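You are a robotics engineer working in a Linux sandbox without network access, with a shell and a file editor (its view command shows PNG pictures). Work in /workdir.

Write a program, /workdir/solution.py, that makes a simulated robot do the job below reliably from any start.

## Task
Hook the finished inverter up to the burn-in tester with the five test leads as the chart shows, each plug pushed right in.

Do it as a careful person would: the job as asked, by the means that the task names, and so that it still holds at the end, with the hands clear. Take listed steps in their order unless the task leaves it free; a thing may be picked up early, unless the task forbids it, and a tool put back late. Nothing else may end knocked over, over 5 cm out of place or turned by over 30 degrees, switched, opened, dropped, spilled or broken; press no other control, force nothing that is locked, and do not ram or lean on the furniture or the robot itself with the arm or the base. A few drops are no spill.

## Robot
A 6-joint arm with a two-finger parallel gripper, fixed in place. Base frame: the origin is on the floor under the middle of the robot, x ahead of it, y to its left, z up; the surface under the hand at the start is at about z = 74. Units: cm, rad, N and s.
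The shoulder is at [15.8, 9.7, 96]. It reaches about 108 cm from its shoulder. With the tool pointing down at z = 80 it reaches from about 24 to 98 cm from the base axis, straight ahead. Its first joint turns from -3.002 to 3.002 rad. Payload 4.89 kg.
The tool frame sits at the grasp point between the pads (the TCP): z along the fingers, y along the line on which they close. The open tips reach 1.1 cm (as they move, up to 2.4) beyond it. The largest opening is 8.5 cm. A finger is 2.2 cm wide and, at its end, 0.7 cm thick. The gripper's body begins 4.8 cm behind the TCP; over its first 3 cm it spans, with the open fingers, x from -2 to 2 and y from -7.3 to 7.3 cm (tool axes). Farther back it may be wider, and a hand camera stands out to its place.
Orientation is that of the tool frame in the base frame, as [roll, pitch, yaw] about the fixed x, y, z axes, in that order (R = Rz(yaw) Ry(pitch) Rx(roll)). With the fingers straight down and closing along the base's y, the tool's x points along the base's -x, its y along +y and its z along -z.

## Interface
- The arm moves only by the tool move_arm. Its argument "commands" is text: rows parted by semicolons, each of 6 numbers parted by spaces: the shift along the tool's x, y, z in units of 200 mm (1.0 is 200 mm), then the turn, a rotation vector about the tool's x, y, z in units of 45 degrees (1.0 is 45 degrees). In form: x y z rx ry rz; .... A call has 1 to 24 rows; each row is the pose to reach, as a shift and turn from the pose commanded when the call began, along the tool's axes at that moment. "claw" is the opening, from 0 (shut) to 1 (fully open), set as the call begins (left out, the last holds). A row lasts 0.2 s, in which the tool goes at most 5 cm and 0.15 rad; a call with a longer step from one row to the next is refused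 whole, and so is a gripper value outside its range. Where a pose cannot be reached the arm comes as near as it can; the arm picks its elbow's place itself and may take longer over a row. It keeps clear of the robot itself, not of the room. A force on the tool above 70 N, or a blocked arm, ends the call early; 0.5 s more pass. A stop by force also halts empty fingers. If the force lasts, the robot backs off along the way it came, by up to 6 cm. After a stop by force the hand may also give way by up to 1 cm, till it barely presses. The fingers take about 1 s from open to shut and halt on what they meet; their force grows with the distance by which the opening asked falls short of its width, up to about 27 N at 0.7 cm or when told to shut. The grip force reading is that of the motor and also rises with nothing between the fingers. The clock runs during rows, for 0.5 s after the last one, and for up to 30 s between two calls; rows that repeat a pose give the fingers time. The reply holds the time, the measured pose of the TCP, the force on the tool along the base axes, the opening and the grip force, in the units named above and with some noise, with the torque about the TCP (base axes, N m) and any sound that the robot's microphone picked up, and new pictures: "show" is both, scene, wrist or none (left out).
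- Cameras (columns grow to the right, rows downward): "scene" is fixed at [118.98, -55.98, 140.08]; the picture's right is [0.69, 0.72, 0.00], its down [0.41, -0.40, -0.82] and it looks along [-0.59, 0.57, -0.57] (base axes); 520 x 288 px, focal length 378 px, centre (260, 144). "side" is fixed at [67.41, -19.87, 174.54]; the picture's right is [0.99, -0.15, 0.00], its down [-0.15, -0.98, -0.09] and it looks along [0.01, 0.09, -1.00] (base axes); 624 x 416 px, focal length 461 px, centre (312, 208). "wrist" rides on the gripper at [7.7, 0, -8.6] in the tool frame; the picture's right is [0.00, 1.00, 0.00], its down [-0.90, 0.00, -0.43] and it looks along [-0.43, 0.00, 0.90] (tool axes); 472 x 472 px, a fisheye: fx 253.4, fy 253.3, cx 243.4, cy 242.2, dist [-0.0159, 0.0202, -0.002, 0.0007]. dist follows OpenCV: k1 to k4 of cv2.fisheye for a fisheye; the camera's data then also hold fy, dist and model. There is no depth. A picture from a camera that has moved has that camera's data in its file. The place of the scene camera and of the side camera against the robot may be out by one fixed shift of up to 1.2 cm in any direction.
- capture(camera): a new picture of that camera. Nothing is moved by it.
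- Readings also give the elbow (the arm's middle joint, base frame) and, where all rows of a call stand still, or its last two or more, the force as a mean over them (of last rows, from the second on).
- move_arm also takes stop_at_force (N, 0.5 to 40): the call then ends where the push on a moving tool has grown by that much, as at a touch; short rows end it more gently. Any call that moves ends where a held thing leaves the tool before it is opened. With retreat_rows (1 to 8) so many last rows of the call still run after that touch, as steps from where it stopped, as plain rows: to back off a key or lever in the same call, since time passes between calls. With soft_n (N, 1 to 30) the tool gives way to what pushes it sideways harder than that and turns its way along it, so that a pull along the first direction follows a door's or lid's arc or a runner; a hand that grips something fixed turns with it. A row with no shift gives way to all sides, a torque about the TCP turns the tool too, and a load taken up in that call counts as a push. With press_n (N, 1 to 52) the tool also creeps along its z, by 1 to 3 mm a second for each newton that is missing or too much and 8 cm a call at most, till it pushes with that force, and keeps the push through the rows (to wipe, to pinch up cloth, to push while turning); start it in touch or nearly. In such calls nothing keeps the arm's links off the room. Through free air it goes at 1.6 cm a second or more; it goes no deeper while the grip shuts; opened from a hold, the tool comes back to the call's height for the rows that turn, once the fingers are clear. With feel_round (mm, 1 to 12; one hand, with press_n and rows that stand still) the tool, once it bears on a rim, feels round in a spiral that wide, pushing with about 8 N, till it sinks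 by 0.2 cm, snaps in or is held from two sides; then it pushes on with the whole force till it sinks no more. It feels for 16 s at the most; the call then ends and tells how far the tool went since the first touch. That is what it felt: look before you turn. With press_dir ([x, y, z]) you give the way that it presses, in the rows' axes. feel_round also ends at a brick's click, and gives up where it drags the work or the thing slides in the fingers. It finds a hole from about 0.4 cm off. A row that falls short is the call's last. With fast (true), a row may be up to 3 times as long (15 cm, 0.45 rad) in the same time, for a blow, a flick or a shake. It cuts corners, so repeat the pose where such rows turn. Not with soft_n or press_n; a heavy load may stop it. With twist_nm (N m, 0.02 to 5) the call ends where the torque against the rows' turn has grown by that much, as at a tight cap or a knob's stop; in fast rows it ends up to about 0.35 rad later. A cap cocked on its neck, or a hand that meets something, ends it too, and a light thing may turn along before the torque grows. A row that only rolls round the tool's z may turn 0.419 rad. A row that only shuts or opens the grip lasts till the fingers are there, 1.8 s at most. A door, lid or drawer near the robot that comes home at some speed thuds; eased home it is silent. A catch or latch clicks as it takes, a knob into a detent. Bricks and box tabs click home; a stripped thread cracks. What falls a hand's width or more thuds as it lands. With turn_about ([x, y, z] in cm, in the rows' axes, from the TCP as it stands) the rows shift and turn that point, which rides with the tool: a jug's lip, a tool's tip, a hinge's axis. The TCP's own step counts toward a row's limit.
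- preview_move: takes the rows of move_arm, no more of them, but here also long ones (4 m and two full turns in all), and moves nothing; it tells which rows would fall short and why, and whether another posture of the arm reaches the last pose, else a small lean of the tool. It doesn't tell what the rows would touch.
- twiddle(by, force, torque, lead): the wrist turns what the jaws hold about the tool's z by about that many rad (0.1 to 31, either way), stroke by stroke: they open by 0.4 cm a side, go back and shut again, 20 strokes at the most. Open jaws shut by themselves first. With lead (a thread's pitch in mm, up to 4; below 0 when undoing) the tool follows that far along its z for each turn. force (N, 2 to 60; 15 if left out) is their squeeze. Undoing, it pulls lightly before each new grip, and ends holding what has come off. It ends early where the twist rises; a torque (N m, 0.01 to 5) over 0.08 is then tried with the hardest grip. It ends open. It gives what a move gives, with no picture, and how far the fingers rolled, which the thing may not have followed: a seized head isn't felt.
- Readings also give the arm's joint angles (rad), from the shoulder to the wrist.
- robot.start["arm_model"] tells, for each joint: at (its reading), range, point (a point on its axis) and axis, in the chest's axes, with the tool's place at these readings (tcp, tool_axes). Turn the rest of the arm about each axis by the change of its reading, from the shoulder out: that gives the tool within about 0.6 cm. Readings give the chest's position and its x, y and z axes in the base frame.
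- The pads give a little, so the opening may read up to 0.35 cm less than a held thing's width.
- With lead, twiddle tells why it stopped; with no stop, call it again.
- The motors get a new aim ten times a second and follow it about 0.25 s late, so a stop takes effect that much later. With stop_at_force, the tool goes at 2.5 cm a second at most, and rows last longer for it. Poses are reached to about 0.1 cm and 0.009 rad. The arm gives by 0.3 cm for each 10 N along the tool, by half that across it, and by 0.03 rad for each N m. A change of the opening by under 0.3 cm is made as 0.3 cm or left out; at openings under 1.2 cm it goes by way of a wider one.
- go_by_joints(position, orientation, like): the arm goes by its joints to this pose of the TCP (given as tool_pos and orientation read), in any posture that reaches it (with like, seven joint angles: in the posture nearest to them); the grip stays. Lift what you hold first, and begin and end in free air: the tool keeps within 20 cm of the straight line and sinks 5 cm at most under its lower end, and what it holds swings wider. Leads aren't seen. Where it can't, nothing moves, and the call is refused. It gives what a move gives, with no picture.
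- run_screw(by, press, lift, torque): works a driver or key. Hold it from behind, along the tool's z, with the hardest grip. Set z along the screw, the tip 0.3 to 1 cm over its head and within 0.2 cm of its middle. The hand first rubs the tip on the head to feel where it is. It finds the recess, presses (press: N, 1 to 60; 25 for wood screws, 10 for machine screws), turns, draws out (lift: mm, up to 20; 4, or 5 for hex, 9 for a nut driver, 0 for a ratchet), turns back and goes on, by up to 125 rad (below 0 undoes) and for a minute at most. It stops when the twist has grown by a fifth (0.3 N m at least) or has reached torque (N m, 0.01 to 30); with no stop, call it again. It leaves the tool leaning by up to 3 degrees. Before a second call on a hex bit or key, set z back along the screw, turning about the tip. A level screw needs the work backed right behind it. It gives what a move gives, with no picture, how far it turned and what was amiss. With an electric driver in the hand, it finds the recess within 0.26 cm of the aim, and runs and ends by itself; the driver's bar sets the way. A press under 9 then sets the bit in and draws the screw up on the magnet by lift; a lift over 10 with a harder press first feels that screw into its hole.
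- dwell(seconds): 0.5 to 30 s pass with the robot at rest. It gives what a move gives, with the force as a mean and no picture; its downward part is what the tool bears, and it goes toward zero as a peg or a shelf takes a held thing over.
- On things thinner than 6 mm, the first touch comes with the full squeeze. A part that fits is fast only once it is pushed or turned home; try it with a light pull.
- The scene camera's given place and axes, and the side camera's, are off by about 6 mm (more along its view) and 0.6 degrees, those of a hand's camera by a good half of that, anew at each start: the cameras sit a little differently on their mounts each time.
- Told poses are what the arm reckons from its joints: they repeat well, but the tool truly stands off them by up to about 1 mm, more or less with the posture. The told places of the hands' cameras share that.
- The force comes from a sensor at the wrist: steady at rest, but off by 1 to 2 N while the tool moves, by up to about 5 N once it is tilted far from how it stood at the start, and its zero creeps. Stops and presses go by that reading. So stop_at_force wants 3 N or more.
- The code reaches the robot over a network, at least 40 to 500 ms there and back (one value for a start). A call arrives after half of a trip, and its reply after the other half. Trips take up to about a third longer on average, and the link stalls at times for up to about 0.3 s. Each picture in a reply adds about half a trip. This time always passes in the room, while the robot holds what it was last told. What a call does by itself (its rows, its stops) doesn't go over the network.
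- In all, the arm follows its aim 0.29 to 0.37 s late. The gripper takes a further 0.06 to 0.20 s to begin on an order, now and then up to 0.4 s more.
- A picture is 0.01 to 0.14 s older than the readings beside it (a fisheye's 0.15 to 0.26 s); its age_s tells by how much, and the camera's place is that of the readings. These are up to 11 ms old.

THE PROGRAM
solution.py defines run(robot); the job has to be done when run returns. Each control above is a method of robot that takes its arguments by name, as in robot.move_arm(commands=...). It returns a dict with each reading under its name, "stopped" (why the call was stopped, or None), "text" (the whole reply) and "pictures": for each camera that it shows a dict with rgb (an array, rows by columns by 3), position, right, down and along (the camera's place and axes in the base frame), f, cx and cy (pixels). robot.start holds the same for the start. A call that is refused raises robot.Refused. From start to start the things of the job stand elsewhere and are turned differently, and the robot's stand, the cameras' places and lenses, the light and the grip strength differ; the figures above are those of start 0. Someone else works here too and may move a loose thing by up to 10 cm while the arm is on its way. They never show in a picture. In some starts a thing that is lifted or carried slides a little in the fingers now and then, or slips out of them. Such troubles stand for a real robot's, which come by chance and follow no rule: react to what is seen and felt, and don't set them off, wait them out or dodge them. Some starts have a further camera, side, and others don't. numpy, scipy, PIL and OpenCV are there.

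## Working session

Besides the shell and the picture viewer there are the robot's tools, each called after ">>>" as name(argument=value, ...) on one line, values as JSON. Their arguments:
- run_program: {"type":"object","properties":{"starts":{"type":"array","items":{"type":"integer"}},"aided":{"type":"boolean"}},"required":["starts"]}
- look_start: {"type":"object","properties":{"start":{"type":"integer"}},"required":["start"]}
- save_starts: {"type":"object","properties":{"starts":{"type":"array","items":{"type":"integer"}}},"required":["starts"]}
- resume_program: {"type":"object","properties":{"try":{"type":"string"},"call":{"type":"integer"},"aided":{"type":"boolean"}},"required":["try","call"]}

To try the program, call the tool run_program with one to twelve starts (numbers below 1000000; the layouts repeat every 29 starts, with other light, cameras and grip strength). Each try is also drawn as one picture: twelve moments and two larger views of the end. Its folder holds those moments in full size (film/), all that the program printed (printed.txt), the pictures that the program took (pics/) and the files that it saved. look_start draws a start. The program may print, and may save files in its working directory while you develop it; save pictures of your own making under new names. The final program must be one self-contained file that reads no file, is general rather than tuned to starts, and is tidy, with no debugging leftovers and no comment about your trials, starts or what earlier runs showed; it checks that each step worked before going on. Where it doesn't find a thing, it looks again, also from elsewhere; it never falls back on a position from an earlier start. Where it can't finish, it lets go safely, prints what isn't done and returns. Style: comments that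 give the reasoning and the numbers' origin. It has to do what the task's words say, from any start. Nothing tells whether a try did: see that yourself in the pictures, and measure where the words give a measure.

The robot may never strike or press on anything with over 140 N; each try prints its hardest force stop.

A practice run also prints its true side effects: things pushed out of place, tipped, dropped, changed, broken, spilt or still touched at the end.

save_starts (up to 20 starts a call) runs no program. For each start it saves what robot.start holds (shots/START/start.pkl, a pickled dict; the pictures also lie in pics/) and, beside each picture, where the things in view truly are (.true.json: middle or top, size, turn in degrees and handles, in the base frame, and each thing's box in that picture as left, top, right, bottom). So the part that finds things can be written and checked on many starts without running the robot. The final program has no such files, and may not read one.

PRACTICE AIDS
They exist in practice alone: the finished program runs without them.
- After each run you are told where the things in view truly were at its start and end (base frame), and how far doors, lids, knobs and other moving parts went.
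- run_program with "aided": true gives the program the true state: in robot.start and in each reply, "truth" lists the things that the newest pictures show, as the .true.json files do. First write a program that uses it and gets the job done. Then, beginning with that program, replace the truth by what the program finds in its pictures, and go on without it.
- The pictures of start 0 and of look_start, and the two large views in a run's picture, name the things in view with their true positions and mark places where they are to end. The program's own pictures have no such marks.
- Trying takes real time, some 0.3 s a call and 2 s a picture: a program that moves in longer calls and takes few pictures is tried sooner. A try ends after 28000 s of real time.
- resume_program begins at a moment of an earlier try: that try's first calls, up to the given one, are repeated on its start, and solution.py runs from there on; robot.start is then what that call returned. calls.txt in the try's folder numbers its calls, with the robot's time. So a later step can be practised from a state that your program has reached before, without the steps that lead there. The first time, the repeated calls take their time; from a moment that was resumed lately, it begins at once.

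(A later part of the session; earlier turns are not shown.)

>>> run_program(starts=[211,213,215,219,220,221,222,223], aided=true)

```text
start 211: the program ran to its end; ended at 720 s after 359 calls; force stops 0; side effects: none; picture: runs/015_start211/film.png
truly, at the start (base frame, cm): red test lead middle [74.0, 0.3, 75.1]; red plug middle [53.5, 0.2, 76.9], turned 0.0 degrees; red plug middle [94.5, 0.2, 76.9], turned 180.0 degrees; black test lead middle [74.0, 3.1, 75.0]; black plug middle [50.9, 2.9, 76.9], turned 0.0 degrees; black plug middle [97.1, 2.9, 76.9], turned 180.0 degrees; brown test lead middle [74.0, 5.7, 75.1]; brown plug middle [53.5, 5.6, 76.9], turned 0.0 degrees; brown plug middle [94.5, 5.6, 76.9], turned 180.0 degrees; blue test lead middle [74.0, 8.5, 75.0]; blue plug middle [50.9, 8.3, 76.9], turned 0.0 degrees; blue plug middle [97.1, 8.3, 76.9], turned -180.0 degrees; green test lead middle [74.0, 11.1, 75.1]; green plug middle [53.5, 11.0, 76.9], turned 0.0 degrees; green plug middle [94.5, 11.0, 76.9], turned 180.0 degrees
truly, at the end (base frame, cm): red test lead middle [70.2, 12.7, 77.8]; red plug middle [52.9, 18.6, 79.9], turned -46.0 degrees; red plug middle [84.2, 20.5, 79.8], turned -121.0 degrees; black test lead middle [73.4, 12.9, 77.6]; black plug middle [57.1, 18.6, 79.9], turned -34.0 degrees; black plug middle [84.8, 24.8, 79.9], turned -143.0 degrees; brown test lead middle [75.5, 10.9, 77.0]; brown plug middle [61.3, 18.6, 79.9], turned -69.0 degrees; brown plug middle [90.2, 18.6, 79.9], turned -112.0 degrees; blue test lead middle [72.3, 9.1, 77.0]; blue plug middle [65.5, 18.6, 79.9], turned -36.0 degrees; blue plug middle [84.8, 18.6, 79.9], turned -110.0 degrees; green test lead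 middle [74.2, 10.0, 76.4]; green plug middle [69.7, 18.6, 79.9], turned -77.0 degrees; green plug middle [79.5, 18.6, 79.9], turned -107.0 degrees; burn-in tester middle [87.5, 21.6, 76.6], turned 0.0 degrees
FORCED SLIDE 0.2 cm 15 deg
The blue lead's plug for the inverter: the pin did not find the hole.
 found [57.9  8.2 79.9] tilt 90 pin -151 sc 0.59
 HOME 2
FORCED SLIDE 1.2 cm 5 deg
The black lead's plug for the inverter: it has slid in the fingers.
 found [56.3  8.6 79.9] tilt 90 pin -141 sc 0.80
The black lead's plug for the inverter: the arm was stopped on its way: stopped in row 2: the held thing left the tool; the commanded pose is now the measured one.
 found [56.2  9.  79.8] tilt 90 pin -143 sc 0.78
 HOME 3
The red lead's plug for the tester: FORCED DROP.
 found [86.3 -1.2 77.5] tilt 15 pin -55 sc 0.32
The red lead's plug for the tester: it is held awkwardly and is first laid on its box.
 found [78.9  7.2 80.5] tilt 63 pin -33 sc 0.51
The red lead's plug for the tester: the fingers could not get hold of it.
 found [78.5  6.2 79.9] tilt 90 pin -33 sc 0.56
The red lead's plug for the tester: the fingers could not get hold of it.
 found [78.4  6.2 79.8] tilt 90 pin -31 sc 0.54
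The red lead's plug for the tester: the fingers could not get hold of it.
GAVE UP

start 213: the program ran to its end; ended at 668 s after 253 calls; force stops 1, the hardest at 70 N; side effects: bt brown tester plug is still touched; bt brown lead is still touched; picture: runs/015_start213/film.png
truly, at the start (base frame, cm): red test lead middle [74.0, -4.7, 75.1]; red plug middle [53.5, -4.8, 76.9], turned 0.0 degrees; red plug middle [94.5, -4.8, 76.9], turned 180.0 degrees; black test lead middle [74.0, -2.0, 75.0]; black plug middle [50.9, -2.1, 76.9], turned 0.0 degrees; black plug middle [97.1, -2.1, 76.9], turned 180.0 degrees; brown test lead middle [74.0, 0.7, 75.1]; brown plug middle [53.5, 0.6, 76.9], turned 0.0 degrees; brown plug middle [94.5, 0.6, 76.9], turned 180.0 degrees; blue test lead middle [74.0, 3.4, 75.0]; blue plug middle [50.9, 3.3, 76.9], turned 0.0 degrees; blue plug middle [97.1, 3.3, 76.9], turned 180.0 degrees; green test lead middle [74.0, 6.1, 75.1]; green plug middle [53.5, 6.0, 76.9], turned 0.0 degrees; green plug middle [94.5, 6.0, 76.9], turned 180.0 degrees
truly, at the end (base frame, cm): red test lead middle [74.0, -4.7, 75.1]; red plug middle [53.5, -4.8, 76.9], turned 1.0 degrees; red plug middle [94.5, -4.8, 76.9], turned 180.0 degrees; black test lead middle [74.0, -2.2, 75.0]; black plug middle [50.9, -2.1, 76.9], turned 2.0 degrees; black plug middle [97.1, -2.1, 76.9], turned 179.0 degrees; brown test lead middle [59.2, -3.0, 78.9]; brown plug middle [61.3, 13.6, 79.9], turned -68.0 degrees; brown plug middle [56.8, -9.0, 86.7], turned -164.0 degrees; blue test lead middle [75.3, 3.3, 76.6]; blue plug middle [65.5, 13.6, 79.9], turned -45.0 degrees; blue plug middle [84.8, 13.6, 79.9], turned -102.0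 degrees; green test lead middle [74.3, 4.9, 76.4]; green plug middle [69.7, 13.6, 79.9], turned -80.0 degrees; green plug middle [79.5, 13.6, 79.9], turned -103.0 degrees; finished inverter middle [60.5, 16.6, 76.6], turned 0.0 degrees
The green lead's plug for the inverter: FORCED DROP.
 found [48.6 -3.9 77.8] tilt 4 pin -10 sc 0.23
 HOME 2
The blue lead's plug for the inverter: the pin did not find the hole.
 found [58.7  8.1 79.9] tilt 90 pin -159 sc 0.60
 HOME 2
FORCED SLIDE 0.1 cm 5 deg
The brown lead's plug for the tester: the pin did not find the hole.
 found [82.4  8.4 79.8] tilt 90 pin -27 sc 0.58
The brown lead's plug for the tester: the pin did not find the hole.
The brown lead's plug for the tester: it was not found.
The brown lead's plug for the tester: it was not found.
The brown lead's plug for the tester: it was not found.
The brown lead's plug for the tester: it was not found.
GAVE UP

start 215: the program ran to its end; ended at 488 s after 233 calls; force stops 0; side effects: none; picture: runs/015_start215/film.png
truly, at the start (base frame, cm): red test lead middle [74.0, -19.7, 75.1]; red plug middle [53.5, -19.8, 76.9], turned 0.0 degrees; red plug middle [94.5, -19.8, 76.9], turned 180.0 degrees; black test lead middle [74.0, -16.9, 75.0]; black plug middle [50.9, -17.1, 76.9], turned 0.0 degrees; black plug middle [97.1, -17.1, 76.9], turned 180.0 degrees; brown test lead middle [74.0, -14.3, 75.1]; brown plug middle [53.5, -14.4, 76.9], turned 0.0 degrees; brown plug middle [94.5, -14.4, 76.9], turned 180.0 degrees; blue test lead middle [74.0, -11.5, 75.0]; blue plug middle [50.9, -11.7, 76.9], turned 0.0 degrees; blue plug middle [97.1, -11.7, 76.9], turned -180.0 degrees; green test lead middle [74.0, -8.9, 75.1]; green plug middle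 [53.5, -9.0, 76.9], turned 0.0 degrees; green plug middle [94.5, -9.0, 76.9], turned 180.0 degrees; finished inverter middle [60.5, 1.6, 76.6], turned 0.0 degrees
truly, at the end (base frame, cm): red test lead middle [74.0, -19.7, 75.1]; red plug middle [53.5, -19.8, 76.9], turned 0.0 degrees; red plug middle [94.5, -19.8, 76.9], turned 180.0 degrees; black test lead middle [74.0, -17.0, 75.0]; black plug middle [50.9, -17.1, 76.9], turned 0.0 degrees; black plug middle [97.1, -17.1, 76.9], turned 180.0 degrees; brown test lead middle [74.0, -14.8, 75.1]; brown plug middle [53.5, -14.4, 76.9], turned 0.0 degrees; brown plug middle [94.5, -14.4, 76.9], turned -179.0 degrees; blue test lead middle [77.6, -10.0, 77.0]; blue plug middle [65.5, -1.4, 79.9], turned -73.0 degrees; blue plug middle [86.7, 2.3, 79.8], turned -79.0 degrees; green test lead middle [74.4, -9.9, 76.5]; green plug middle [69.7, -1.4, 79.9], turned -76.0 degrees; green plug middle [79.5, -1.4, 79.9], turned -106.0 degrees; burn-in tester middle [87.5, 1.6, 76.6], turned 0.0 degrees
FORCED SLIDE 0.2 cm -7 deg
The blue lead's plug for the tester: the pin did not find the hole.
 found [86.   8.4 79.8] tilt 90 pin -163 sc 0.54
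The blue lead's plug for the tester: it is held awkwardly and is first laid on its box.
 found [82.7  7.5 79.8] tilt 90 pin -163 sc 0.58
The blue lead's plug for the tester: it is held awkwardly and is first laid on its box.
 found [81.6  8.6 79.9] tilt 90 pin 177 sc 0.57
The blue lead's plug for the tester: it is held awkwardly and is first laid on its box.
 found [82.3  8.  79.8] tilt 90 pin -176 sc 0.56
The blue lead's plug for the tester: it is held awkwardly and is first laid on its box.
 found [82.8  7.8 79.8] tilt 90 pin -166 sc 0.57
The blue lead's plug for the tester: it is held awkwardly and is first laid on its box.
 found [81.3  8.8 79.8] tilt 90 pin 177 sc 0.56
The blue lead's plug for the tester: it is held awkwardly and is first laid on its box.
 found [82.1  7.8 79.8] tilt 90 pin -175 sc 0.55
The blue lead's plug for the tester: it is held awkwardly and is first laid on its box.
GAVE UP

start 219: the program ran to its end; ended at 591 s after 260 calls; force stops 0; side effects: none; picture: runs/015_start219/film.png
truly, at the start (base frame, cm): red test lead middle [74.0, 0.3, 75.1]; red plug middle [53.5, 0.2, 76.9], turned 0.0 degrees; red plug middle [94.5, 0.2, 76.9], turned 180.0 degrees; black test lead middle [74.0, 3.0, 75.0]; black plug middle [50.9, 2.9, 76.9], turned 0.0 degrees; black plug middle [97.1, 2.9, 76.9], turned 180.0 degrees; brown test lead middle [74.0, 5.7, 75.1]; brown plug middle [53.5, 5.6, 76.9], turned 0.0 degrees; brown plug middle [94.5, 5.6, 76.9], turned 180.0 degrees; blue test lead middle [74.0, 8.4, 75.0]; blue plug middle [50.9, 8.3, 76.9], turned 0.0 degrees; blue plug middle [97.1, 8.3, 76.9], turned 180.0 degrees; green test lead middle [74.0, 11.1, 75.1]; green plug middle [53.5, 11.0, 76.9],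 turned 0.0 degrees; green plug middle [94.5, 11.0, 76.9], turned 180.0 degrees; finished inverter middle [60.5, 21.6, 76.6], turned 0.0 degrees
truly, at the end (base frame, cm): red test lead middle [74.0, 0.3, 75.1]; red plug middle [53.5, 0.2, 76.9], turned 0.0 degrees; red plug middle [94.5, 0.2, 76.9], turned 180.0 degrees; black test lead middle [74.0, 3.1, 75.0]; black plug middle [50.9, 2.9, 76.9], turned 2.0 degrees; black plug middle [97.1, 2.8, 76.9], turned -178.0 degrees; brown test lead middle [72.6, 16.4, 80.6]; brown plug middle [61.3, 18.6, 79.9], turned -13.0 degrees; brown plug middle [90.2, 18.6, 79.9], turned -135.0 degrees; blue test lead middle [71.3, 9.5, 76.6]; blue plug middle [65.5, 18.6, 79.9], turned -145.0 degrees; blue plug middle [84.8, 18.6, 79.9], turned -103.0 degrees; green test lead middle [75.0, 10.5, 76.7]; green plug middle [69.7, 18.6, 79.9], turned -33.0 degrees; green plug middle [79.5, 18.6, 79.9], turned -107.0 degrees; finished inverter middle [60.5, 21.6, 76.6], turned 0.0 degrees
FORCED SLIDE 0.9 cm 10 deg
The green lead's plug for the inverter: it has slid in the fingers.
 found [62.3  8.7 80. ] tilt 90 pin -159 sc 0.55
 HOME 2
FORCED SLIDE 0.8 cm 13 deg
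The blue lead's plug for the inverter: the pin did not find the hole.
 found [55.9  8.  80. ] tilt 90 pin -12 sc 0.60
 HOME 2
The brown lead's plug for the inverter: FORCED DROP.
 found [49.7 -2.9 77. ] tilt 104 pin -101 sc 0.30
The brown lead's plug for the inverter: it is held awkwardly and is first laid on its box.
 found [53.6  8.5 80. ] tilt 90 pin -121 sc 0.58
The brown lead's plug for the inverter: it is held awkwardly and is first laid on its box.
 found [53.1  6.9 80. ] tilt 90 pin -178 sc 0.56
The brown lead's plug for the inverter: it gave way in the fingers.
 found [59.2  7.8 80.6] tilt 69 pin -11 sc 0.48
 HOME 5
ALL RECOVERED

start 220: the program ran to its end; ended at 393 s after 212 calls; force stops 0; side effects: none; picture: runs/015_start220/film.png
truly, at the start (base frame, cm): red test lead middle [79.0, -14.7, 75.1]; red plug middle [58.5, -14.8, 76.9], turned 0.0 degrees; red plug middle [99.5, -14.8, 76.9], turned 180.0 degrees; black test lead middle [79.0, -11.9, 75.0]; black plug middle [55.9, -12.1, 76.9], turned 0.0 degrees; black plug middle [102.1, -12.1, 76.9], turned 180.0 degrees; brown test lead middle [79.0, -9.3, 75.1]; brown plug middle [58.5, -9.4, 76.9], turned 0.0 degrees; brown plug middle [99.5, -9.4, 76.9], turned 180.0 degrees; blue test lead middle [79.0, -6.5, 75.0]; blue plug middle [55.9, -6.7, 76.9], turned 0.0 degrees; blue plug middle [102.1, -6.7, 76.9], turned -180.0 degrees; green test lead middle [79.0, -3.9, 75.1]; green plug middle [58.5, -4.0, 76.9], turned 0.0 degrees; green plug middle [99.5, -4.0, 76.9], turned 180.0 degrees
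truly, at the end (base frame, cm): red test lead middle [79.0, -14.7, 75.1]; red plug middle [58.5, -14.8, 76.9], turned 0.0 degrees; red plug middle [99.5, -14.8, 76.9], turned 180.0 degrees; black test lead middle [79.0, -11.9, 75.0]; black plug middle [55.9, -12.1, 76.9], turned -1.0 degrees; black plug middle [102.1, -12.1, 76.9], turned -179.0 degrees; brown test lead middle [81.6, -6.7, 76.2]; brown plug middle [66.3, 3.6, 79.9], turned -69.0 degrees; brown plug middle [100.9, -11.6, 77.6], turned 176.0 degrees; blue test lead middle [80.0, -7.0, 76.5]; blue plug middle [70.5, 3.6, 79.9], turned -69.0 degrees; blue plug middle [89.8, 3.6, 79.9], turned -109.0 degrees; green test lead middle [79.3, -5.0, 76.4]; green plug middle [74.7, 3.6, 79.9], turned -72.0 degrees; green plug middle [84.5, 3.6, 79.9], turned -109.0 degrees; burn-in tester middle [92.5, 6.6, 76.6], turned 0.0 degrees
The brown lead's plug for the tester: FORCED DROP.
 found [91.4 -7.8 76.8] tilt 90 pin 109 sc 0.35
The brown lead's plug for the tester: the fingers could not get hold of it.
The brown lead's plug for the tester: it was not found.
The brown lead's plug for the tester: it was not found.
The brown lead's plug for the tester: it was not found.
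The brown lead's plug for the tester: it was not found.
The brown lead's plug for the tester: it was not found.
The brown lead's plug for the tester: it was not found.
GAVE UP

start 221: the program ran to its end; ended at 448 s after 177 calls; force stops 1, the hardest at 70 N; side effects: none; picture: runs/015_start221/film.png
truly, at the start (base frame, cm): red test lead middle [74.0, -4.7, 75.1]; red plug middle [53.5, -4.8, 76.9], turned 0.0 degrees; red plug middle [94.5, -4.8, 76.9], turned 180.0 degrees; black test lead middle [74.0, -1.9, 75.0]; black plug middle [50.9, -2.1, 76.9], turned 0.0 degrees; black plug middle [97.1, -2.1, 76.9], turned 180.0 degrees; brown test lead middle [74.0, 0.7, 75.1]; brown plug middle [53.5, 0.6, 76.9], turned 0.0 degrees; brown plug middle [94.5, 0.6, 76.9], turned 180.0 degrees; blue test lead middle [74.0, 3.5, 75.0]; blue plug middle [50.9, 3.3, 76.9], turned 0.0 degrees; blue plug middle [97.1, 3.3, 76.9], turned -180.0 degrees; green test lead middle [74.0, 6.1, 75.1]; green plug middle [53.5, 6.0, 76.9], turned 0.0 degrees; green plug middle [94.5, 6.0, 76.9], turned 180.0 degrees; finished inverter middle [60.5, 16.6, 76.6], turned 0.0 degrees
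truly, at the end (base frame, cm): red test lead middle [74.0, -4.7, 75.1]; red plug middle [53.5, -4.8, 76.9], turned 0.0 degrees; red plug middle [94.5, -4.8, 76.9], turned 180.0 degrees; black test lead middle [74.0, -1.9, 75.0]; black plug middle [50.9, -2.1, 76.9], turned -1.0 degrees; black plug middle [97.1, -2.1, 76.9], turned -180.0 degrees; brown test lead middle [76.2, 3.1, 76.3]; brown plug middle [61.3, 13.6, 79.9], turned -15.0 degrees; brown plug middle [94.6, 0.6, 76.9], turned -169.0 degrees; blue test lead middle [75.9, 3.5, 76.8]; blue plug middle [65.5, 13.6, 79.9], turned -32.0 degrees; blue plug middle [84.8, 13.6, 79.9], turned -108.0 degrees; green test lead middle [77.9, 5.7, 76.9]; green plug middle [69.7, 13.6, 79.9], turned -73.0 degrees; green plug middle [79.5, 13.6, 79.9], turned -33.0 degrees; finished inverter middle [60.5, 16.6, 76.6], turned 0.0 degrees
FORCED SLIDE 0.4 cm -13 deg
The green lead's plug for the tester: the pin did not find the hole.
 found [79.6  8.3 80.3] tilt 76 pin -148 sc 0.60
 HOME 2
FORCED SLIDE 1.0 cm -12 deg
The blue lead's plug for the inverter: it has slid in the fingers.
 found [57.7  9.  80. ] tilt 90 pin -152 sc 0.57
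 HOME 2
The brown lead's plug for the inverter: FORCED DROP.
 found [49.1 -4.3 77. ] tilt 90 pin -100 sc 0.25
 HOME 2
ALL RECOVERED

start 222: the program ran to its end; ended at 409 s after 219 calls; force stops 0; side effects: none; picture: runs/015_start222/film.png
truly, at the start (base frame, cm): red test lead middle [74.0, -9.7, 75.1]; red plug middle [53.5, -9.8, 76.9], turned 0.0 degrees; red plug middle [94.5, -9.8, 76.9], turned 180.0 degrees; black test lead middle [74.0, -7.0, 75.0]; black plug middle [50.9, -7.1, 76.9], turned 0.0 degrees; black plug middle [97.1, -7.1, 76.9], turned 180.0 degrees; brown test lead middle [74.0, -4.3, 75.1]; brown plug middle [53.5, -4.4, 76.9], turned 0.0 degrees; brown plug middle [94.5, -4.4, 76.9], turned 180.0 degrees; blue test lead middle [74.0, -1.6, 75.0]; blue plug middle [50.9, -1.7, 76.9], turned 0.0 degrees; blue plug middle [97.1, -1.7, 76.9], turned 180.0 degrees; green test lead middle [74.0, 1.1, 75.1]; green plug middle [53.5, 1.0, 76.9], turned 0.0 degrees; green plug middle [94.5, 1.0, 76.9], turned 180.0 degrees; finished inverter middle [60.5, 11.6, 76.6], turned 0.0 degrees
truly, at the end (base frame, cm): red test lead middle [74.0, -9.7, 75.1]; red plug middle [53.5, -9.8, 76.9], turned 0.0 degrees; red plug middle [94.5, -9.8, 76.9], turned 180.0 degrees; black test lead middle [74.0, -7.0, 75.0]; black plug middle [50.9, -7.1, 76.9], turned 0.0 degrees; black plug middle [97.1, -7.1, 76.9], turned 180.0 degrees; brown test lead middle [74.0, -4.6, 75.1]; brown plug middle [53.5, -4.4, 76.9], turned 0.0 degrees; brown plug middle [94.5, -4.4, 76.9], turned -180.0 degrees; blue test lead middle [77.6, 0.1, 77.0]; blue plug middle [65.5, 8.6, 79.9], turned -73.0 degrees; blue plug middle [86.7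, 12.5, 79.8], turned -79.0 degrees; green test lead middle [74.4, 0.2, 76.4]; green plug middle [69.7, 8.6, 79.9], turned -73.0 degrees; green plug middle [79.5, 8.6, 79.9], turned -108.0 degrees; burn-in tester middle [87.5, 11.6, 76.6], turned 0.0 degrees
The blue lead's plug for the tester: FORCED DROP.
 found [93.9 -7.9 76.8] tilt 90 pin 112 sc 0.51
The blue lead's plug for the tester: it is held awkwardly and is first laid on its box.
 found [82.7  8.6 79.9] tilt 90 pin -168 sc 0.53
The blue lead's plug for the tester: it is held awkwardly and is first laid on its box.
 found [81.2  8.8 79.9] tilt 90 pin 177 sc 0.54
The blue lead's plug for the tester: it is held awkwardly and is first laid on its box.
 found [81.8  8.  80. ] tilt 90 pin -173 sc 0.55
The blue lead's plug for the tester: it is held awkwardly and is first laid on its box.
 found [82.8  7.4 79.8] tilt 90 pin -168 sc 0.56
The blue lead's plug for the tester: it is held awkwardly and is first laid on its box.
 found [81.4  8.8 79.8] tilt 90 pin 175 sc 0.55
The blue lead's plug for the tester: it is held awkwardly and is first laid on its box.
 found [82.1  8.1 79.9] tilt 90 pin -175 sc 0.55
The blue lead's plug for the tester: it is held awkwardly and is first laid on its box.
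GAVE UP

start 223: the program ran to its end; ended at 580 s after 226 calls; force stops 0; side effects: none; picture: runs/015_start223/film.png
truly, at the start (base frame, cm): red test lead middle [69.0, -9.7, 75.1]; red plug middle [48.5, -9.8, 76.9], turned 0.0 degrees; red plug middle [89.5, -9.8, 76.9], turned 180.0 degrees; black test lead middle [69.0, -6.9, 75.0]; black plug middle [45.9, -7.1, 76.9], turned 0.0 degrees; black plug middle [92.1, -7.1, 76.9], turned 180.0 degrees; brown test lead middle [69.0, -4.3, 75.1]; brown plug middle [48.5, -4.4, 76.9], turned 0.0 degrees; brown plug middle [89.5, -4.4, 76.9], turned 180.0 degrees; blue test lead middle [69.0, -1.5, 75.0]; blue plug middle [45.9, -1.7, 76.9], turned 0.0 degrees; blue plug middle [92.1, -1.7, 76.9], turned -180.0 degrees; green test lead middle [69.0, 1.1, 75.1]; green plug middle [48.5, 1.0, 76.9], turned 0.0 degrees; green plug middle [89.5, 1.0, 76.9], turned 180.0 degrees
truly, at the end (base frame, cm): red test lead middle [69.0, -9.7, 75.1]; red plug middle [48.5, -9.8, 76.9], turned 0.0 degrees; red plug middle [89.5, -9.8, 76.9], turned 180.0 degrees; black test lead middle [69.0, -6.9, 75.0]; black plug middle [45.9, -7.1, 76.9], turned 0.0 degrees; black plug middle [92.1, -7.1, 76.9], turned 180.0 degrees; brown test lead middle [69.0, -4.3, 75.1]; brown plug middle [48.5, -4.4, 76.9], turned 0.0 degrees; brown plug middle [89.5, -4.4, 76.9], turned 180.0 degrees; blue test lead middle [70.7, 0.5, 76.4]; blue plug middle [57.6, 13.1, 79.8], turned -68.0 degrees; blue plug middle [92.1, -1.7, 76.9], turned -178.0 degrees; green test lead middle [72.2, 1.5, 77.6]; green plug middle [64.7, 8.6, 79.9], turned -72.0 degrees; green plug middle [74.5, 8.6, 79.9], turned -28.0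 degrees; finished inverter middle [55.5, 11.6, 76.6], turned 0.0 degrees
FORCED SLIDE 0.7 cm -7 deg
The green lead's plug for the tester: the pin did not find the hole.
 found [79.4  8.  80.2] tilt 78 pin -147 sc 0.60
The green lead's plug for the tester: it gave way in the fingers.
 found [86.9  3.1 80.4] tilt 62 pin 158 sc 0.57
The green lead's plug for the tester: the arm was stopped on its way: stopped in row 2: the held thing left the tool; the commanded pose is now the measured one.
 found [87.   3.1 80.3] tilt 68 pin 161 sc 0.58
The green lead's plug for the tester: the pin did not find the hole.
 found [76.8  8.1 80.2] tilt 76 pin -127 sc 0.60
The green lead's plug for the tester: it does not sit in its socket.
 found [75.   3.5 81.8] tilt 13 pin -75 sc 0.27
The green lead's plug for the tester: it does not sit in its socket.
 found [75.   3.5 81.8] tilt 16 pin -61 sc 0.27
The green lead's plug for the tester: it does not sit in its socket.
 found [74.9  3.5 81.7] tilt 14 pin -72 sc 0.25
 HOME 8
FORCED SLIDE 1.1 cm 11 deg
The blue lead's plug for the inverter: it has slid in the fingers.
GAVE UP
```

```bash
cd /workdir/dev; wc -l main.py; sed -n 1,420p main.py
```

```text
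1133 main.py
"""Hooks the inverter up to the burn-in tester with the five test leads, as the chart shows.

The wrist camera surveys the bench and calibrates itself on the coloured socket rings. The names on
the chart are matched with the names printed at the sockets. Each plug is then drawn from its rack,
felt into its socket and pressed until it is heard to snap. A plug that slips away is searched for,
picked up and stood upright again. Lengths are in cm, angles in degrees.
"""
import contextlib
import itertools
import math
from collections import namedtuple
from operator import itemgetter

import cv2
import numpy as np
from scipy import ndimage
from scipy.optimize import least_squares
from scipy.spatial.transform import Rotation

# Sizes of the equipment, measured in calibrated pictures.
BENCH_Z = 74.0          # from the task; a first guess only, the survey triangulates the height
BOX_HEIGHT = 5.2        # inverter and tester
RING_R = 1.15           # coloured ring round a socket; the chart's dots are as large
LABEL_OFFSET = 2.1      # a socket's name is printed this far in front of it
PLUG_R = 0.65
PLUG_BODY = 3.2
PLUG_PIN = 1.8
SLEEVE_AT = 2.3         # the cable's sleeve leaves the plug's side this far under its top
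RACKED_TOP = 5.4        # top of a plug in its rack, over the bench
CHART_HEIGHT = 27.0
CHART_AT = (0, 16.5, 8)     # a point of the chart from the middle of the sockets: along their row, back and up

# The hand.
GRIP_AHEAD = 1.0        # the grip point, the middle of the shut pads, lies this far beyond the TCP
FINGERTIP = 1.4         # and the shut tips this far beyond the grip point (2.4 beyond the TCP)
FINGER_HALF = 1.1       # half a finger's width
GRIP_DEPTH = 1.2        # grip point under a plug's top: the tips then stay 0.6 over rack or panel
CLAW = 0.35             # a 3 cm opening takes a plug and still passes between its neighbours
MOST_LEAN = 66          # at a socket this still keeps the gripper's body over the plugs that are in
WRIST_REACH = 93        # from the base axis; 98 with the tool straight down, 5 less with it leaning back
ROW_SHIFT, ROW_TURN = 4.5, 0.14     # cm and rad a row, a little under move_arm's limits

HUES = {"red": 0.0, "brown": 22.0, "green": 130.0, "blue": 222.0}
HUE_WINDOWS = {"red": 8.0, "brown": 5.0, "green": 20.0, "blue": 20.0}   # the racks' wood is 11 from brown
COLOURS = [*HUES, "black"]
SURE = 0.18             # a stray plug's score when body and sleeve show by 0.6 and 0.4
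MOST_TRIES = 9          # for each plug; a stray one usually takes two or three
UP = np.array([0.0, 0.0, 1.0])
LEVEL = np.eye(3)

Ring = namedtuple("Ring", "place colour rim rgb")
Grip = namedtuple("Grip", "axes tip")   # for going in: the tool's axes, and from the grip point to the pin's tip


class Pose(namedtuple("Pose", "top axis cable score")):
    """Of a plug: its top face, the ways toward its pin and along its cable, and how clearly it showed."""

    @property
    def middle(self):
        return self.top + PLUG_BODY / 2 * self.axis

    def seen_from(self, place, axes):
        return Pose(*np.array([self.top - place, self.axis, self.cable]) @ axes, self.score)

    @property
    def lean(self):
        """For a pose in the tool's axes: the hand's lean at which the plug is upright."""
        return math.degrees(math.atan2(self.axis[0], self.axis[2]))


class Setback(Exception):
    """A step did not work; the message says what was seen or felt."""


# ---------------------------------------------------------------- geometry

def unit(vectors):
    return np.asarray(vectors, float) / (np.linalg.norm(vectors, axis=-1, keepdims=True) + 1e-9)


def distance(a, b):
    return float(np.linalg.norm(np.subtract(a, b)))


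def heading(vector):
    return math.degrees(math.atan2(vector[1], vector[0]))


def compass(degrees):
    return np.array([math.cos(math.radians(degrees)), math.sin(math.radians(degrees)), 0.0])


def wrap(degrees):
    return (degrees + 180) % 360 - 180


def turn(axis, degrees):
    return Rotation.from_rotvec(math.radians(degrees) * unit(axis)).as_matrix()


def spokes(count):
    return np.array([compass(360 * k / count) for k in range(count)])


def grid(centre, half_u, half_v, step, axes=LEVEL):
    """Points of a plane, laid out like a picture: axes[0] to the right, axes[1] upward."""
    u, v = np.meshgrid(np.arange(-half_u, half_u, step), np.arange(half_v, -half_v, -step))
    return centre + u[..., None] * axes[0] + v[..., None] * axes[1]


def peaks(score, least, size):
    found = zip(*np.nonzero((score >= least) & (score == ndimage.maximum_filter(score, size))))
    return sorted(found, key=lambda at: -score[at])


def ramp(value, low, high):
    return np.clip((value - low) / (high - low), 0, 1)


def hand_axes(yaw, lean=0.0, toward=None):
    """Tool axes with the fingers down and the camera behind them, looking toward the heading `yaw`.

    The fingers lean by `lean` toward the heading `toward`, by default `yaw`.
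    """
    hinge = np.cross(compass(yaw if toward is None else toward), UP)
    return turn(hinge, lean) @ turn(UP, yaw) @ np.diag([-1.0, 1.0, -1.0])


def overreach(place, axes):
    """By how much the wrist, 25 cm behind the grip point, would be too far from the base axis."""
    return max(np.hypot(*(place - 25 * axes[:, 2])[:2]) - WRIST_REACH, 0)


def within_reach(place, axes):
    """Those tool axes, leaning away from the robot as far as the reach demands: 2.3 degrees for each cm."""
    return turn(np.cross(place, UP), 2.3 * overreach(place, axes)) @ axes


def wrist_roll(place, yaw):
    """Roughly the angle of the arm's last joint, which stops at 175; the arm's plane is 15 off the hand."""
    return wrap(yaw - heading(place) + 15)


def allowed_yaw(place, yaw):
    return yaw - wrist_roll(place, yaw) + np.clip(wrist_roll(place, yaw), -165, 165)


def crowding(points, place, axes):
    """How many of the points lie in the hand at that pose, opened to CLAW; the tips' last 0.3 cm may touch.

    The outline is that of body, linkage, knuckles and fingers; a bar across the body holds the camera.
    """
    x, y, z = ((points - place) @ axes).T
    stations = (-8.8, -5.8, -3.3, -2.7, 0.2, FINGERTIP - 0.3)
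    gripper = ((np.abs(x) < np.interp(z, stations, (3.8, 2.0, 1.2, 1.2, 1.2, 1.2), right=0))
               & (np.abs(y) < np.interp(z, stations, (6.6, 6.0, 4.9, 3.0, 2.75, 2.3))))
    between_fingers = (np.abs(y) < 0.9) & (z > -3.3)
    bar = (-6.7 < x) & (x < 9.3) & (np.abs(y) < 2.3) & (z < -9.3)
    return int(np.sum(gripper & ~between_fingers | bar))


# ---------------------------------------------------------------- pictures

class View:
    """A picture with its camera. `mount` corrects the told pose: a shift and a turn in camera axes."""

    def __init__(self, picture, mount):
        self.rgb = picture["rgb"].astype(np.float32)
        self.told_place = np.array(picture["position"], float)
        self.told_axes = Rotation.from_matrix([picture["right"], picture["down"], picture["along"]]).as_matrix()
        self.focal = np.array([picture["f"], picture.get("fy", picture["f"])])
        self.centre = np.array([picture["cx"], picture["cy"]])
        self.dist = picture.get("dist")
        self.mount = mount

    def without_gripper(self):
        """Blanks the wrist picture's dark corners and the wedge that the fingers fill (in rad off axis)."""
        rows, cols = np.indices(self.rgb.shape[:2])
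        right, down = (cols - self.centre[0]) / self.focal[0], (rows - self.centre[1]) / self.focal[1]
        fingers = down > 0.055 + 0.5 * np.maximum(np.abs(right) - 0.22, 0)
        self.rgb[fingers | (np.hypot(right, down) > 1.1)] = np.nan
        return self

    def pose(self, mount=None):
        mount = self.mount if mount is None else mount
        return (self.told_place + mount[:3] @ self.told_axes,
                Rotation.from_rotvec(mount[3:]).as_matrix() @ self.told_axes)

    def project(self, points, mount=None):
        place, axes = self.pose(mount)
        local = (points - place) @ axes.T
        off_axis = np.maximum(np.hypot(local[..., 0], local[..., 1]), 1e-9)
        if self.dist is None:
            radius = off_axis / np.maximum(local[..., 2], 1e-3)
        else:
            angle = np.minimum(np.arctan2(off_axis, local[..., 2]), 1.6)
            radius = angle * np.polyval([*self.dist[::-1], 1.0], angle ** 2)
        return local[..., :2] * (radius / off_axis)[..., None] * self.focal + self.centre

    def sample(self, points, image=None):
        """The colours (or `image`'s values) at a two-dimensional array of points; NaN out of sight."""
        pixels = self.project(points).astype(np.float32)
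        return cv2.remap(self.rgb if image is None else image, pixels[..., 0], pixels[..., 1], cv2.INTER_LINEAR,
                         borderValue=(np.nan,) * 3)

    def shows(self, place, radius):
        return bool(np.isfinite(self.sample(place + radius * spokes(8)[None])).all())


def hsv(rgb):
    """Hue in degrees, saturation from 0 to 1 and value from 0 to 255."""
    flat = np.nan_to_num(rgb).astype(np.float32).reshape(1, -1, 3)
    return np.moveaxis(cv2.cvtColor(flat, cv2.COLOR_RGB2HSV).reshape(np.shape(rgb)), -1, 0)


def name_colour(rgb):
    hue, saturation, _ = hsv(rgb)
    return "black" if saturation < 0.3 else min(HUES, key=lambda name: abs(wrap(hue - HUES[name])))


# ---------------------------------------------------------------- sockets

def fit_rim(view, centre, axes):
    """Fits a circle to the dark-to-light edge round `centre`; gives its middle and the share of rim on it."""
    ways = spokes(48)
    radii = RING_R + np.arange(-0.5, 0.51, 0.025)
    terms = np.c_[ways[:, :2], np.ones(len(ways))]      # shift in the plane, change of radius
    for _ in range(2):
        profiles = view.sample(centre + (ways @ axes)[:, None] * radii[:, None]).sum(-1)
        edge = np.nan_to_num(ndimage.gaussian_filter1d(profiles, 2.0, axis=1, order=1))[:, 4:-4]
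        weight = np.clip(edge.max(1) / max(np.percentile(edge.max(1), 70), 1e-6), 0, 1)
        found = radii[4:-4][edge.argmax(1)] - RING_R
        fit = np.zeros(3)
        for tolerance in (0.3, 0.2, 0.12, 0.08, 0.05, 0.05):    # a cable across the rim drops out by steps
            trusted = terms.T * weight / (1 + ((found - terms @ fit) / tolerance) ** 2) ** 2
            fit = np.linalg.solve(trusted @ terms + np.diag([0.1, 0.1, 2.0]), trusted @ found)
        centre = centre + fit[:2] @ axes[:2]
    return centre, float(np.mean((np.abs(found - terms @ fit) < 0.09) & (weight > 0.3)))


def find_rings(view, centre, half, least, axes=LEVEL):
    """Coloured discs on a light ground in a plane, with at least the share `least` of their rim in sight."""
    step = 0.15
    points = grid(centre, half, half, step, axes)
    light = np.log(view.sample(points).min(-1) + 8)

    def light_at(offset):
        warp = np.float32([[1, 0, -offset[0] / step], [0, 1, offset[1] / step]])
        return cv2.warpAffine(light, warp, light.shape[::-1], borderValue=np.nan)

    # Each spoke casts one vote at most, so that a few strong edges cannot pass for a disc.
    votes = [np.clip((light_at(way * (RING_R + 0.3)) - light_at(way * (RING_R - 0.3))) / 0.3, -1, 1)
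             for way in spokes(16)]
    rings = []
    for at in peaks(cv2.GaussianBlur(np.nan_to_num(votes).mean(0), (0, 0), 1.0), least, 15):
        place, rim = fit_rim(view, points[at], axes)
        band = view.sample(place + 0.75 * (spokes(24) @ axes)[None])[0]
        if rim >= least and np.isfinite(band).any():
            rgb = np.nanmedian(band, 0)
            rings.append(Ring(place, name_colour(rgb), rim, rgb))
    return rings


def follow_rings(views, centre):
    """For each ring that at least three views agree on, its sightings by the view's index.

    The chart's dots lie in another plane, so they land somewhere else in each view and drop out.
    """
    tracks = []
    for index, view in enumerate(views):
        for ring in find_rings(view, centre, 36, 0.85):
            near = [track for track in tracks if index not in track
                    and any(distance(ring.place, other.place) < 1.5 for other in track.values())]
            if near:
                near[0][index] = ring
            else:
                tracks.append({index: ring})
    return [track for track in tracks if len(track) >= 3]


def adjust(views, tracks):
    """Fits the rings' places and the camera's mount to all sightings; also gives the misfit in pixels."""
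    seen = [[k for k, track in enumerate(tracks) if index in track] for index in range(len(views))]
    pixels = [view.project(np.reshape([tracks[k][index].place for k in seen[index]], (-1, 3)))
              for index, view in enumerate(views)]
    first = np.array([next(iter(track.values())).place for track in tracks])

    def places(guess):
        return np.c_[guess[7:].reshape(-1, 2), np.full(len(tracks), guess[6])]

    def misses(guess):
        return np.concatenate([(view.project(places(guess)[ks], guess[:6]) - at).ravel()
                               for view, ks, at in zip(views, seen, pixels)])

    # Rims are good to 0.2 px; by the task's figures the mount is some 0.35 cm and 0.007 rad off.
    best = least_squares(lambda guess: np.r_[misses(guess) / 0.2, guess[:3] / 0.35, guess[3:6] / 0.007],
                         np.r_[views[0].mount, first[0, 2], first[:, :2].ravel()], loss="soft_l1", x_scale="jac").x
    return places(best), best[:6], np.percentile(np.abs(misses(best)), 90)


def calibrate(views, centre):
    """Finds the sockets and corrects the views' mount, whose told value is too rough for a 0.4 cm hole.

    The hand is turned differently in each view, so the rings agree only for the true mount.
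    """
    for _ in range(2):      # the second round sees the rings through the corrected camera
        tracks = follow_rings(views, centre)
        if len(tracks) < 2 * len(COLOURS):
            raise Setback(f"only {len(tracks)} sockets were seen")
        places, mount, misfit = adjust(views, tracks)
        centre = places.mean(0)
        for view in views:
            view.mount = mount
    # The first and last view show everything, so a box that was moved meanwhile is missing from one.
    if misfit > 1.0 or any(sum(index not in track for track in tracks) > 2 for index in (0, len(views) - 1)):
        raise Setback("the pictures of the sockets do not agree")
    colours = [np.median([ring.rgb for ring in track.values()], 0) for track in tracks]
    return [Ring(place, name_colour(rgb), 1.0, rgb) for place, rgb in zip(places, colours)]


class Box:
    """The inverter or the tester as a rigid pattern of rings, which someone may shift."""

    def __init__(self, name, rings):
        self.name = name
        self.places = np.array([ring.place for ring in rings])
        self.colours = [ring.colour for ring in rings]

    def laid_on(self, pairs):
        """The pattern, shifted and turned onto pairs of (its socket's index, ring seen)."""
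        weights = np.array([ring.rim for _, ring in pairs]) ** 4
        old, new = self.places[[k for k, _ in pairs]], np.array([ring.place for _, ring in pairs])
        old_middle, new_middle = weights @ old / weights.sum(), weights @ new / weights.sum()
        a, b = old - old_middle, new - new_middle
        angle = heading([weights @ np.sum(a * b, 1), weights @ np.cross(a, b)[:, 2]]) if len(pairs) > 1 else 0.0
        return (self.places - old_middle) @ turn(UP, angle).T + new_middle

    def follow(self, view):
        """Updates the box's place from a picture; gives the indices of the sockets that were seen."""
        rings = find_rings(view, self.places.mean(0), 24, 0.5)
        pairs = [(k, ring) for k, colour in enumerate(self.colours) for ring in rings if ring.colour == colour]

        def agreeing(places):
            return [(k, ring) for k, ring in pairs if distance(places[k], ring.place) < 0.5]

        best = agreeing(self.places)
        for (j, a), (k, b) in itertools.combinations(pairs, 2):
            if j != k and abs(distance(a.place, b.place) - distance(*self.places[[j, k]])) < 0.4:
                others = agreeing(self.laid_on([(j, a), (k, b)]))
                if len(others) > max(len(best), 2):     # any two rings fit somewhere; a move takes three
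                    best = others
        if best:
            self.places = self.laid_on(best)
        return [k for k, _ in best]


# ---------------------------------------------------------------- chart

def lettering(view, centre, half_u, half_v, axes):
    """The line of print in a patch, cut to its outline and scaled to one size for comparing.

    Blur makes a minus sign faint, so there is one version for each of two ink thresholds.
    """
    grey = view.sample(grid(centre, half_u, half_v, half_v / 30, axes)).mean(-1)
    if not np.isfinite(grey).all():
        return []
    ink = 1 - grey / (ndimage.grey_closing(grey, 30) + 1)       # closing over half the height leaves bare paper
    versions = []
    for share in (0.3, 0.45):
        blots, _ = ndimage.label(ink > max(share * np.percentile(ink, 99), 0.05))
        cut = np.r_[0, blots[0], blots[-1], blots[:, 0], blots[:, -1]]      # bits of rings or of other lines
        rows, cols = np.nonzero(~np.isin(blots, cut))
        if len(rows) > 40:
            line = ink[rows.min():rows.max() + 1, cols.min():cols.max() + 1]
            line = cv2.GaussianBlur(cv2.resize(line, (64, 20), interpolation=cv2.INTER_AREA), (0, 0), 1.5)
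            versions.append(unit((line - line.mean()).ravel()))
    return versions


def read_chart(view, centre, axes):
    """For each lead's colour, the print at the left (inverter) and right (tester) end of its bar."""
    entries = {}
    for a, b in itertools.permutations(find_rings(view, centre, 22, 0.6, axes), 2):
        span = (b.place - a.place) @ axes[0]
        if a.colour != b.colour or span < 6:
            continue
        paper = view.sample(a.place + 1.5 * (spokes(8) @ axes)[None]).min(-1).max()
        if not (view.sample(np.linspace(a.place, b.place, 20)[None]).min(-1) < 0.7 * paper).all():
            continue
        along = unit(b.place - a.place)
        frame = np.array([along, np.cross(axes[2], along), axes[2]])
        # The names begin just past the dots and are up to two thirds as long as the bar.
        entries[a.colour] = [lettering(view, dot.place + way * 0.48 * span * along, 0.38 * span, 0.12 * span, frame)
                             for dot, way in ((a, -1), (b, 1))]
    return entries


def named_socket(name, labels):
    """The key of the label that reads like `name`, or None if none clearly does.

    "24 V" correlates with itself by over 0.9 and with "12 V" by up to 0.8, so the bar is high
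    where a colour has more sockets than its lead needs.
    """
    scores = {key: max((a @ b for a in name for b in label), default=0.0) for key, label in labels.items()}
    second, best = ([0.0, 0.0] + sorted(scores.values()))[-2:]
    return max(scores, key=scores.get) if best > max(0.86 if len(labels) > 2 else 0.6, second + 0.08) else None


# ---------------------------------------------------------------- plugs

def likeness(rgb, colour, hues):
    """A measure that is about 1 higher on a lead of that colour than beside it; NaN out of sight.

    Shade and gloss leave the hue alone, so it is compared with `hues`, taken from the socket rings
    in the same light. Black has no hue; it is just darker than all that is round it.
    """
    hue, saturation, value = hsv(rgb)
    if colour == "black":
        like = -2.0 * np.log(value + 8)
    else:
```

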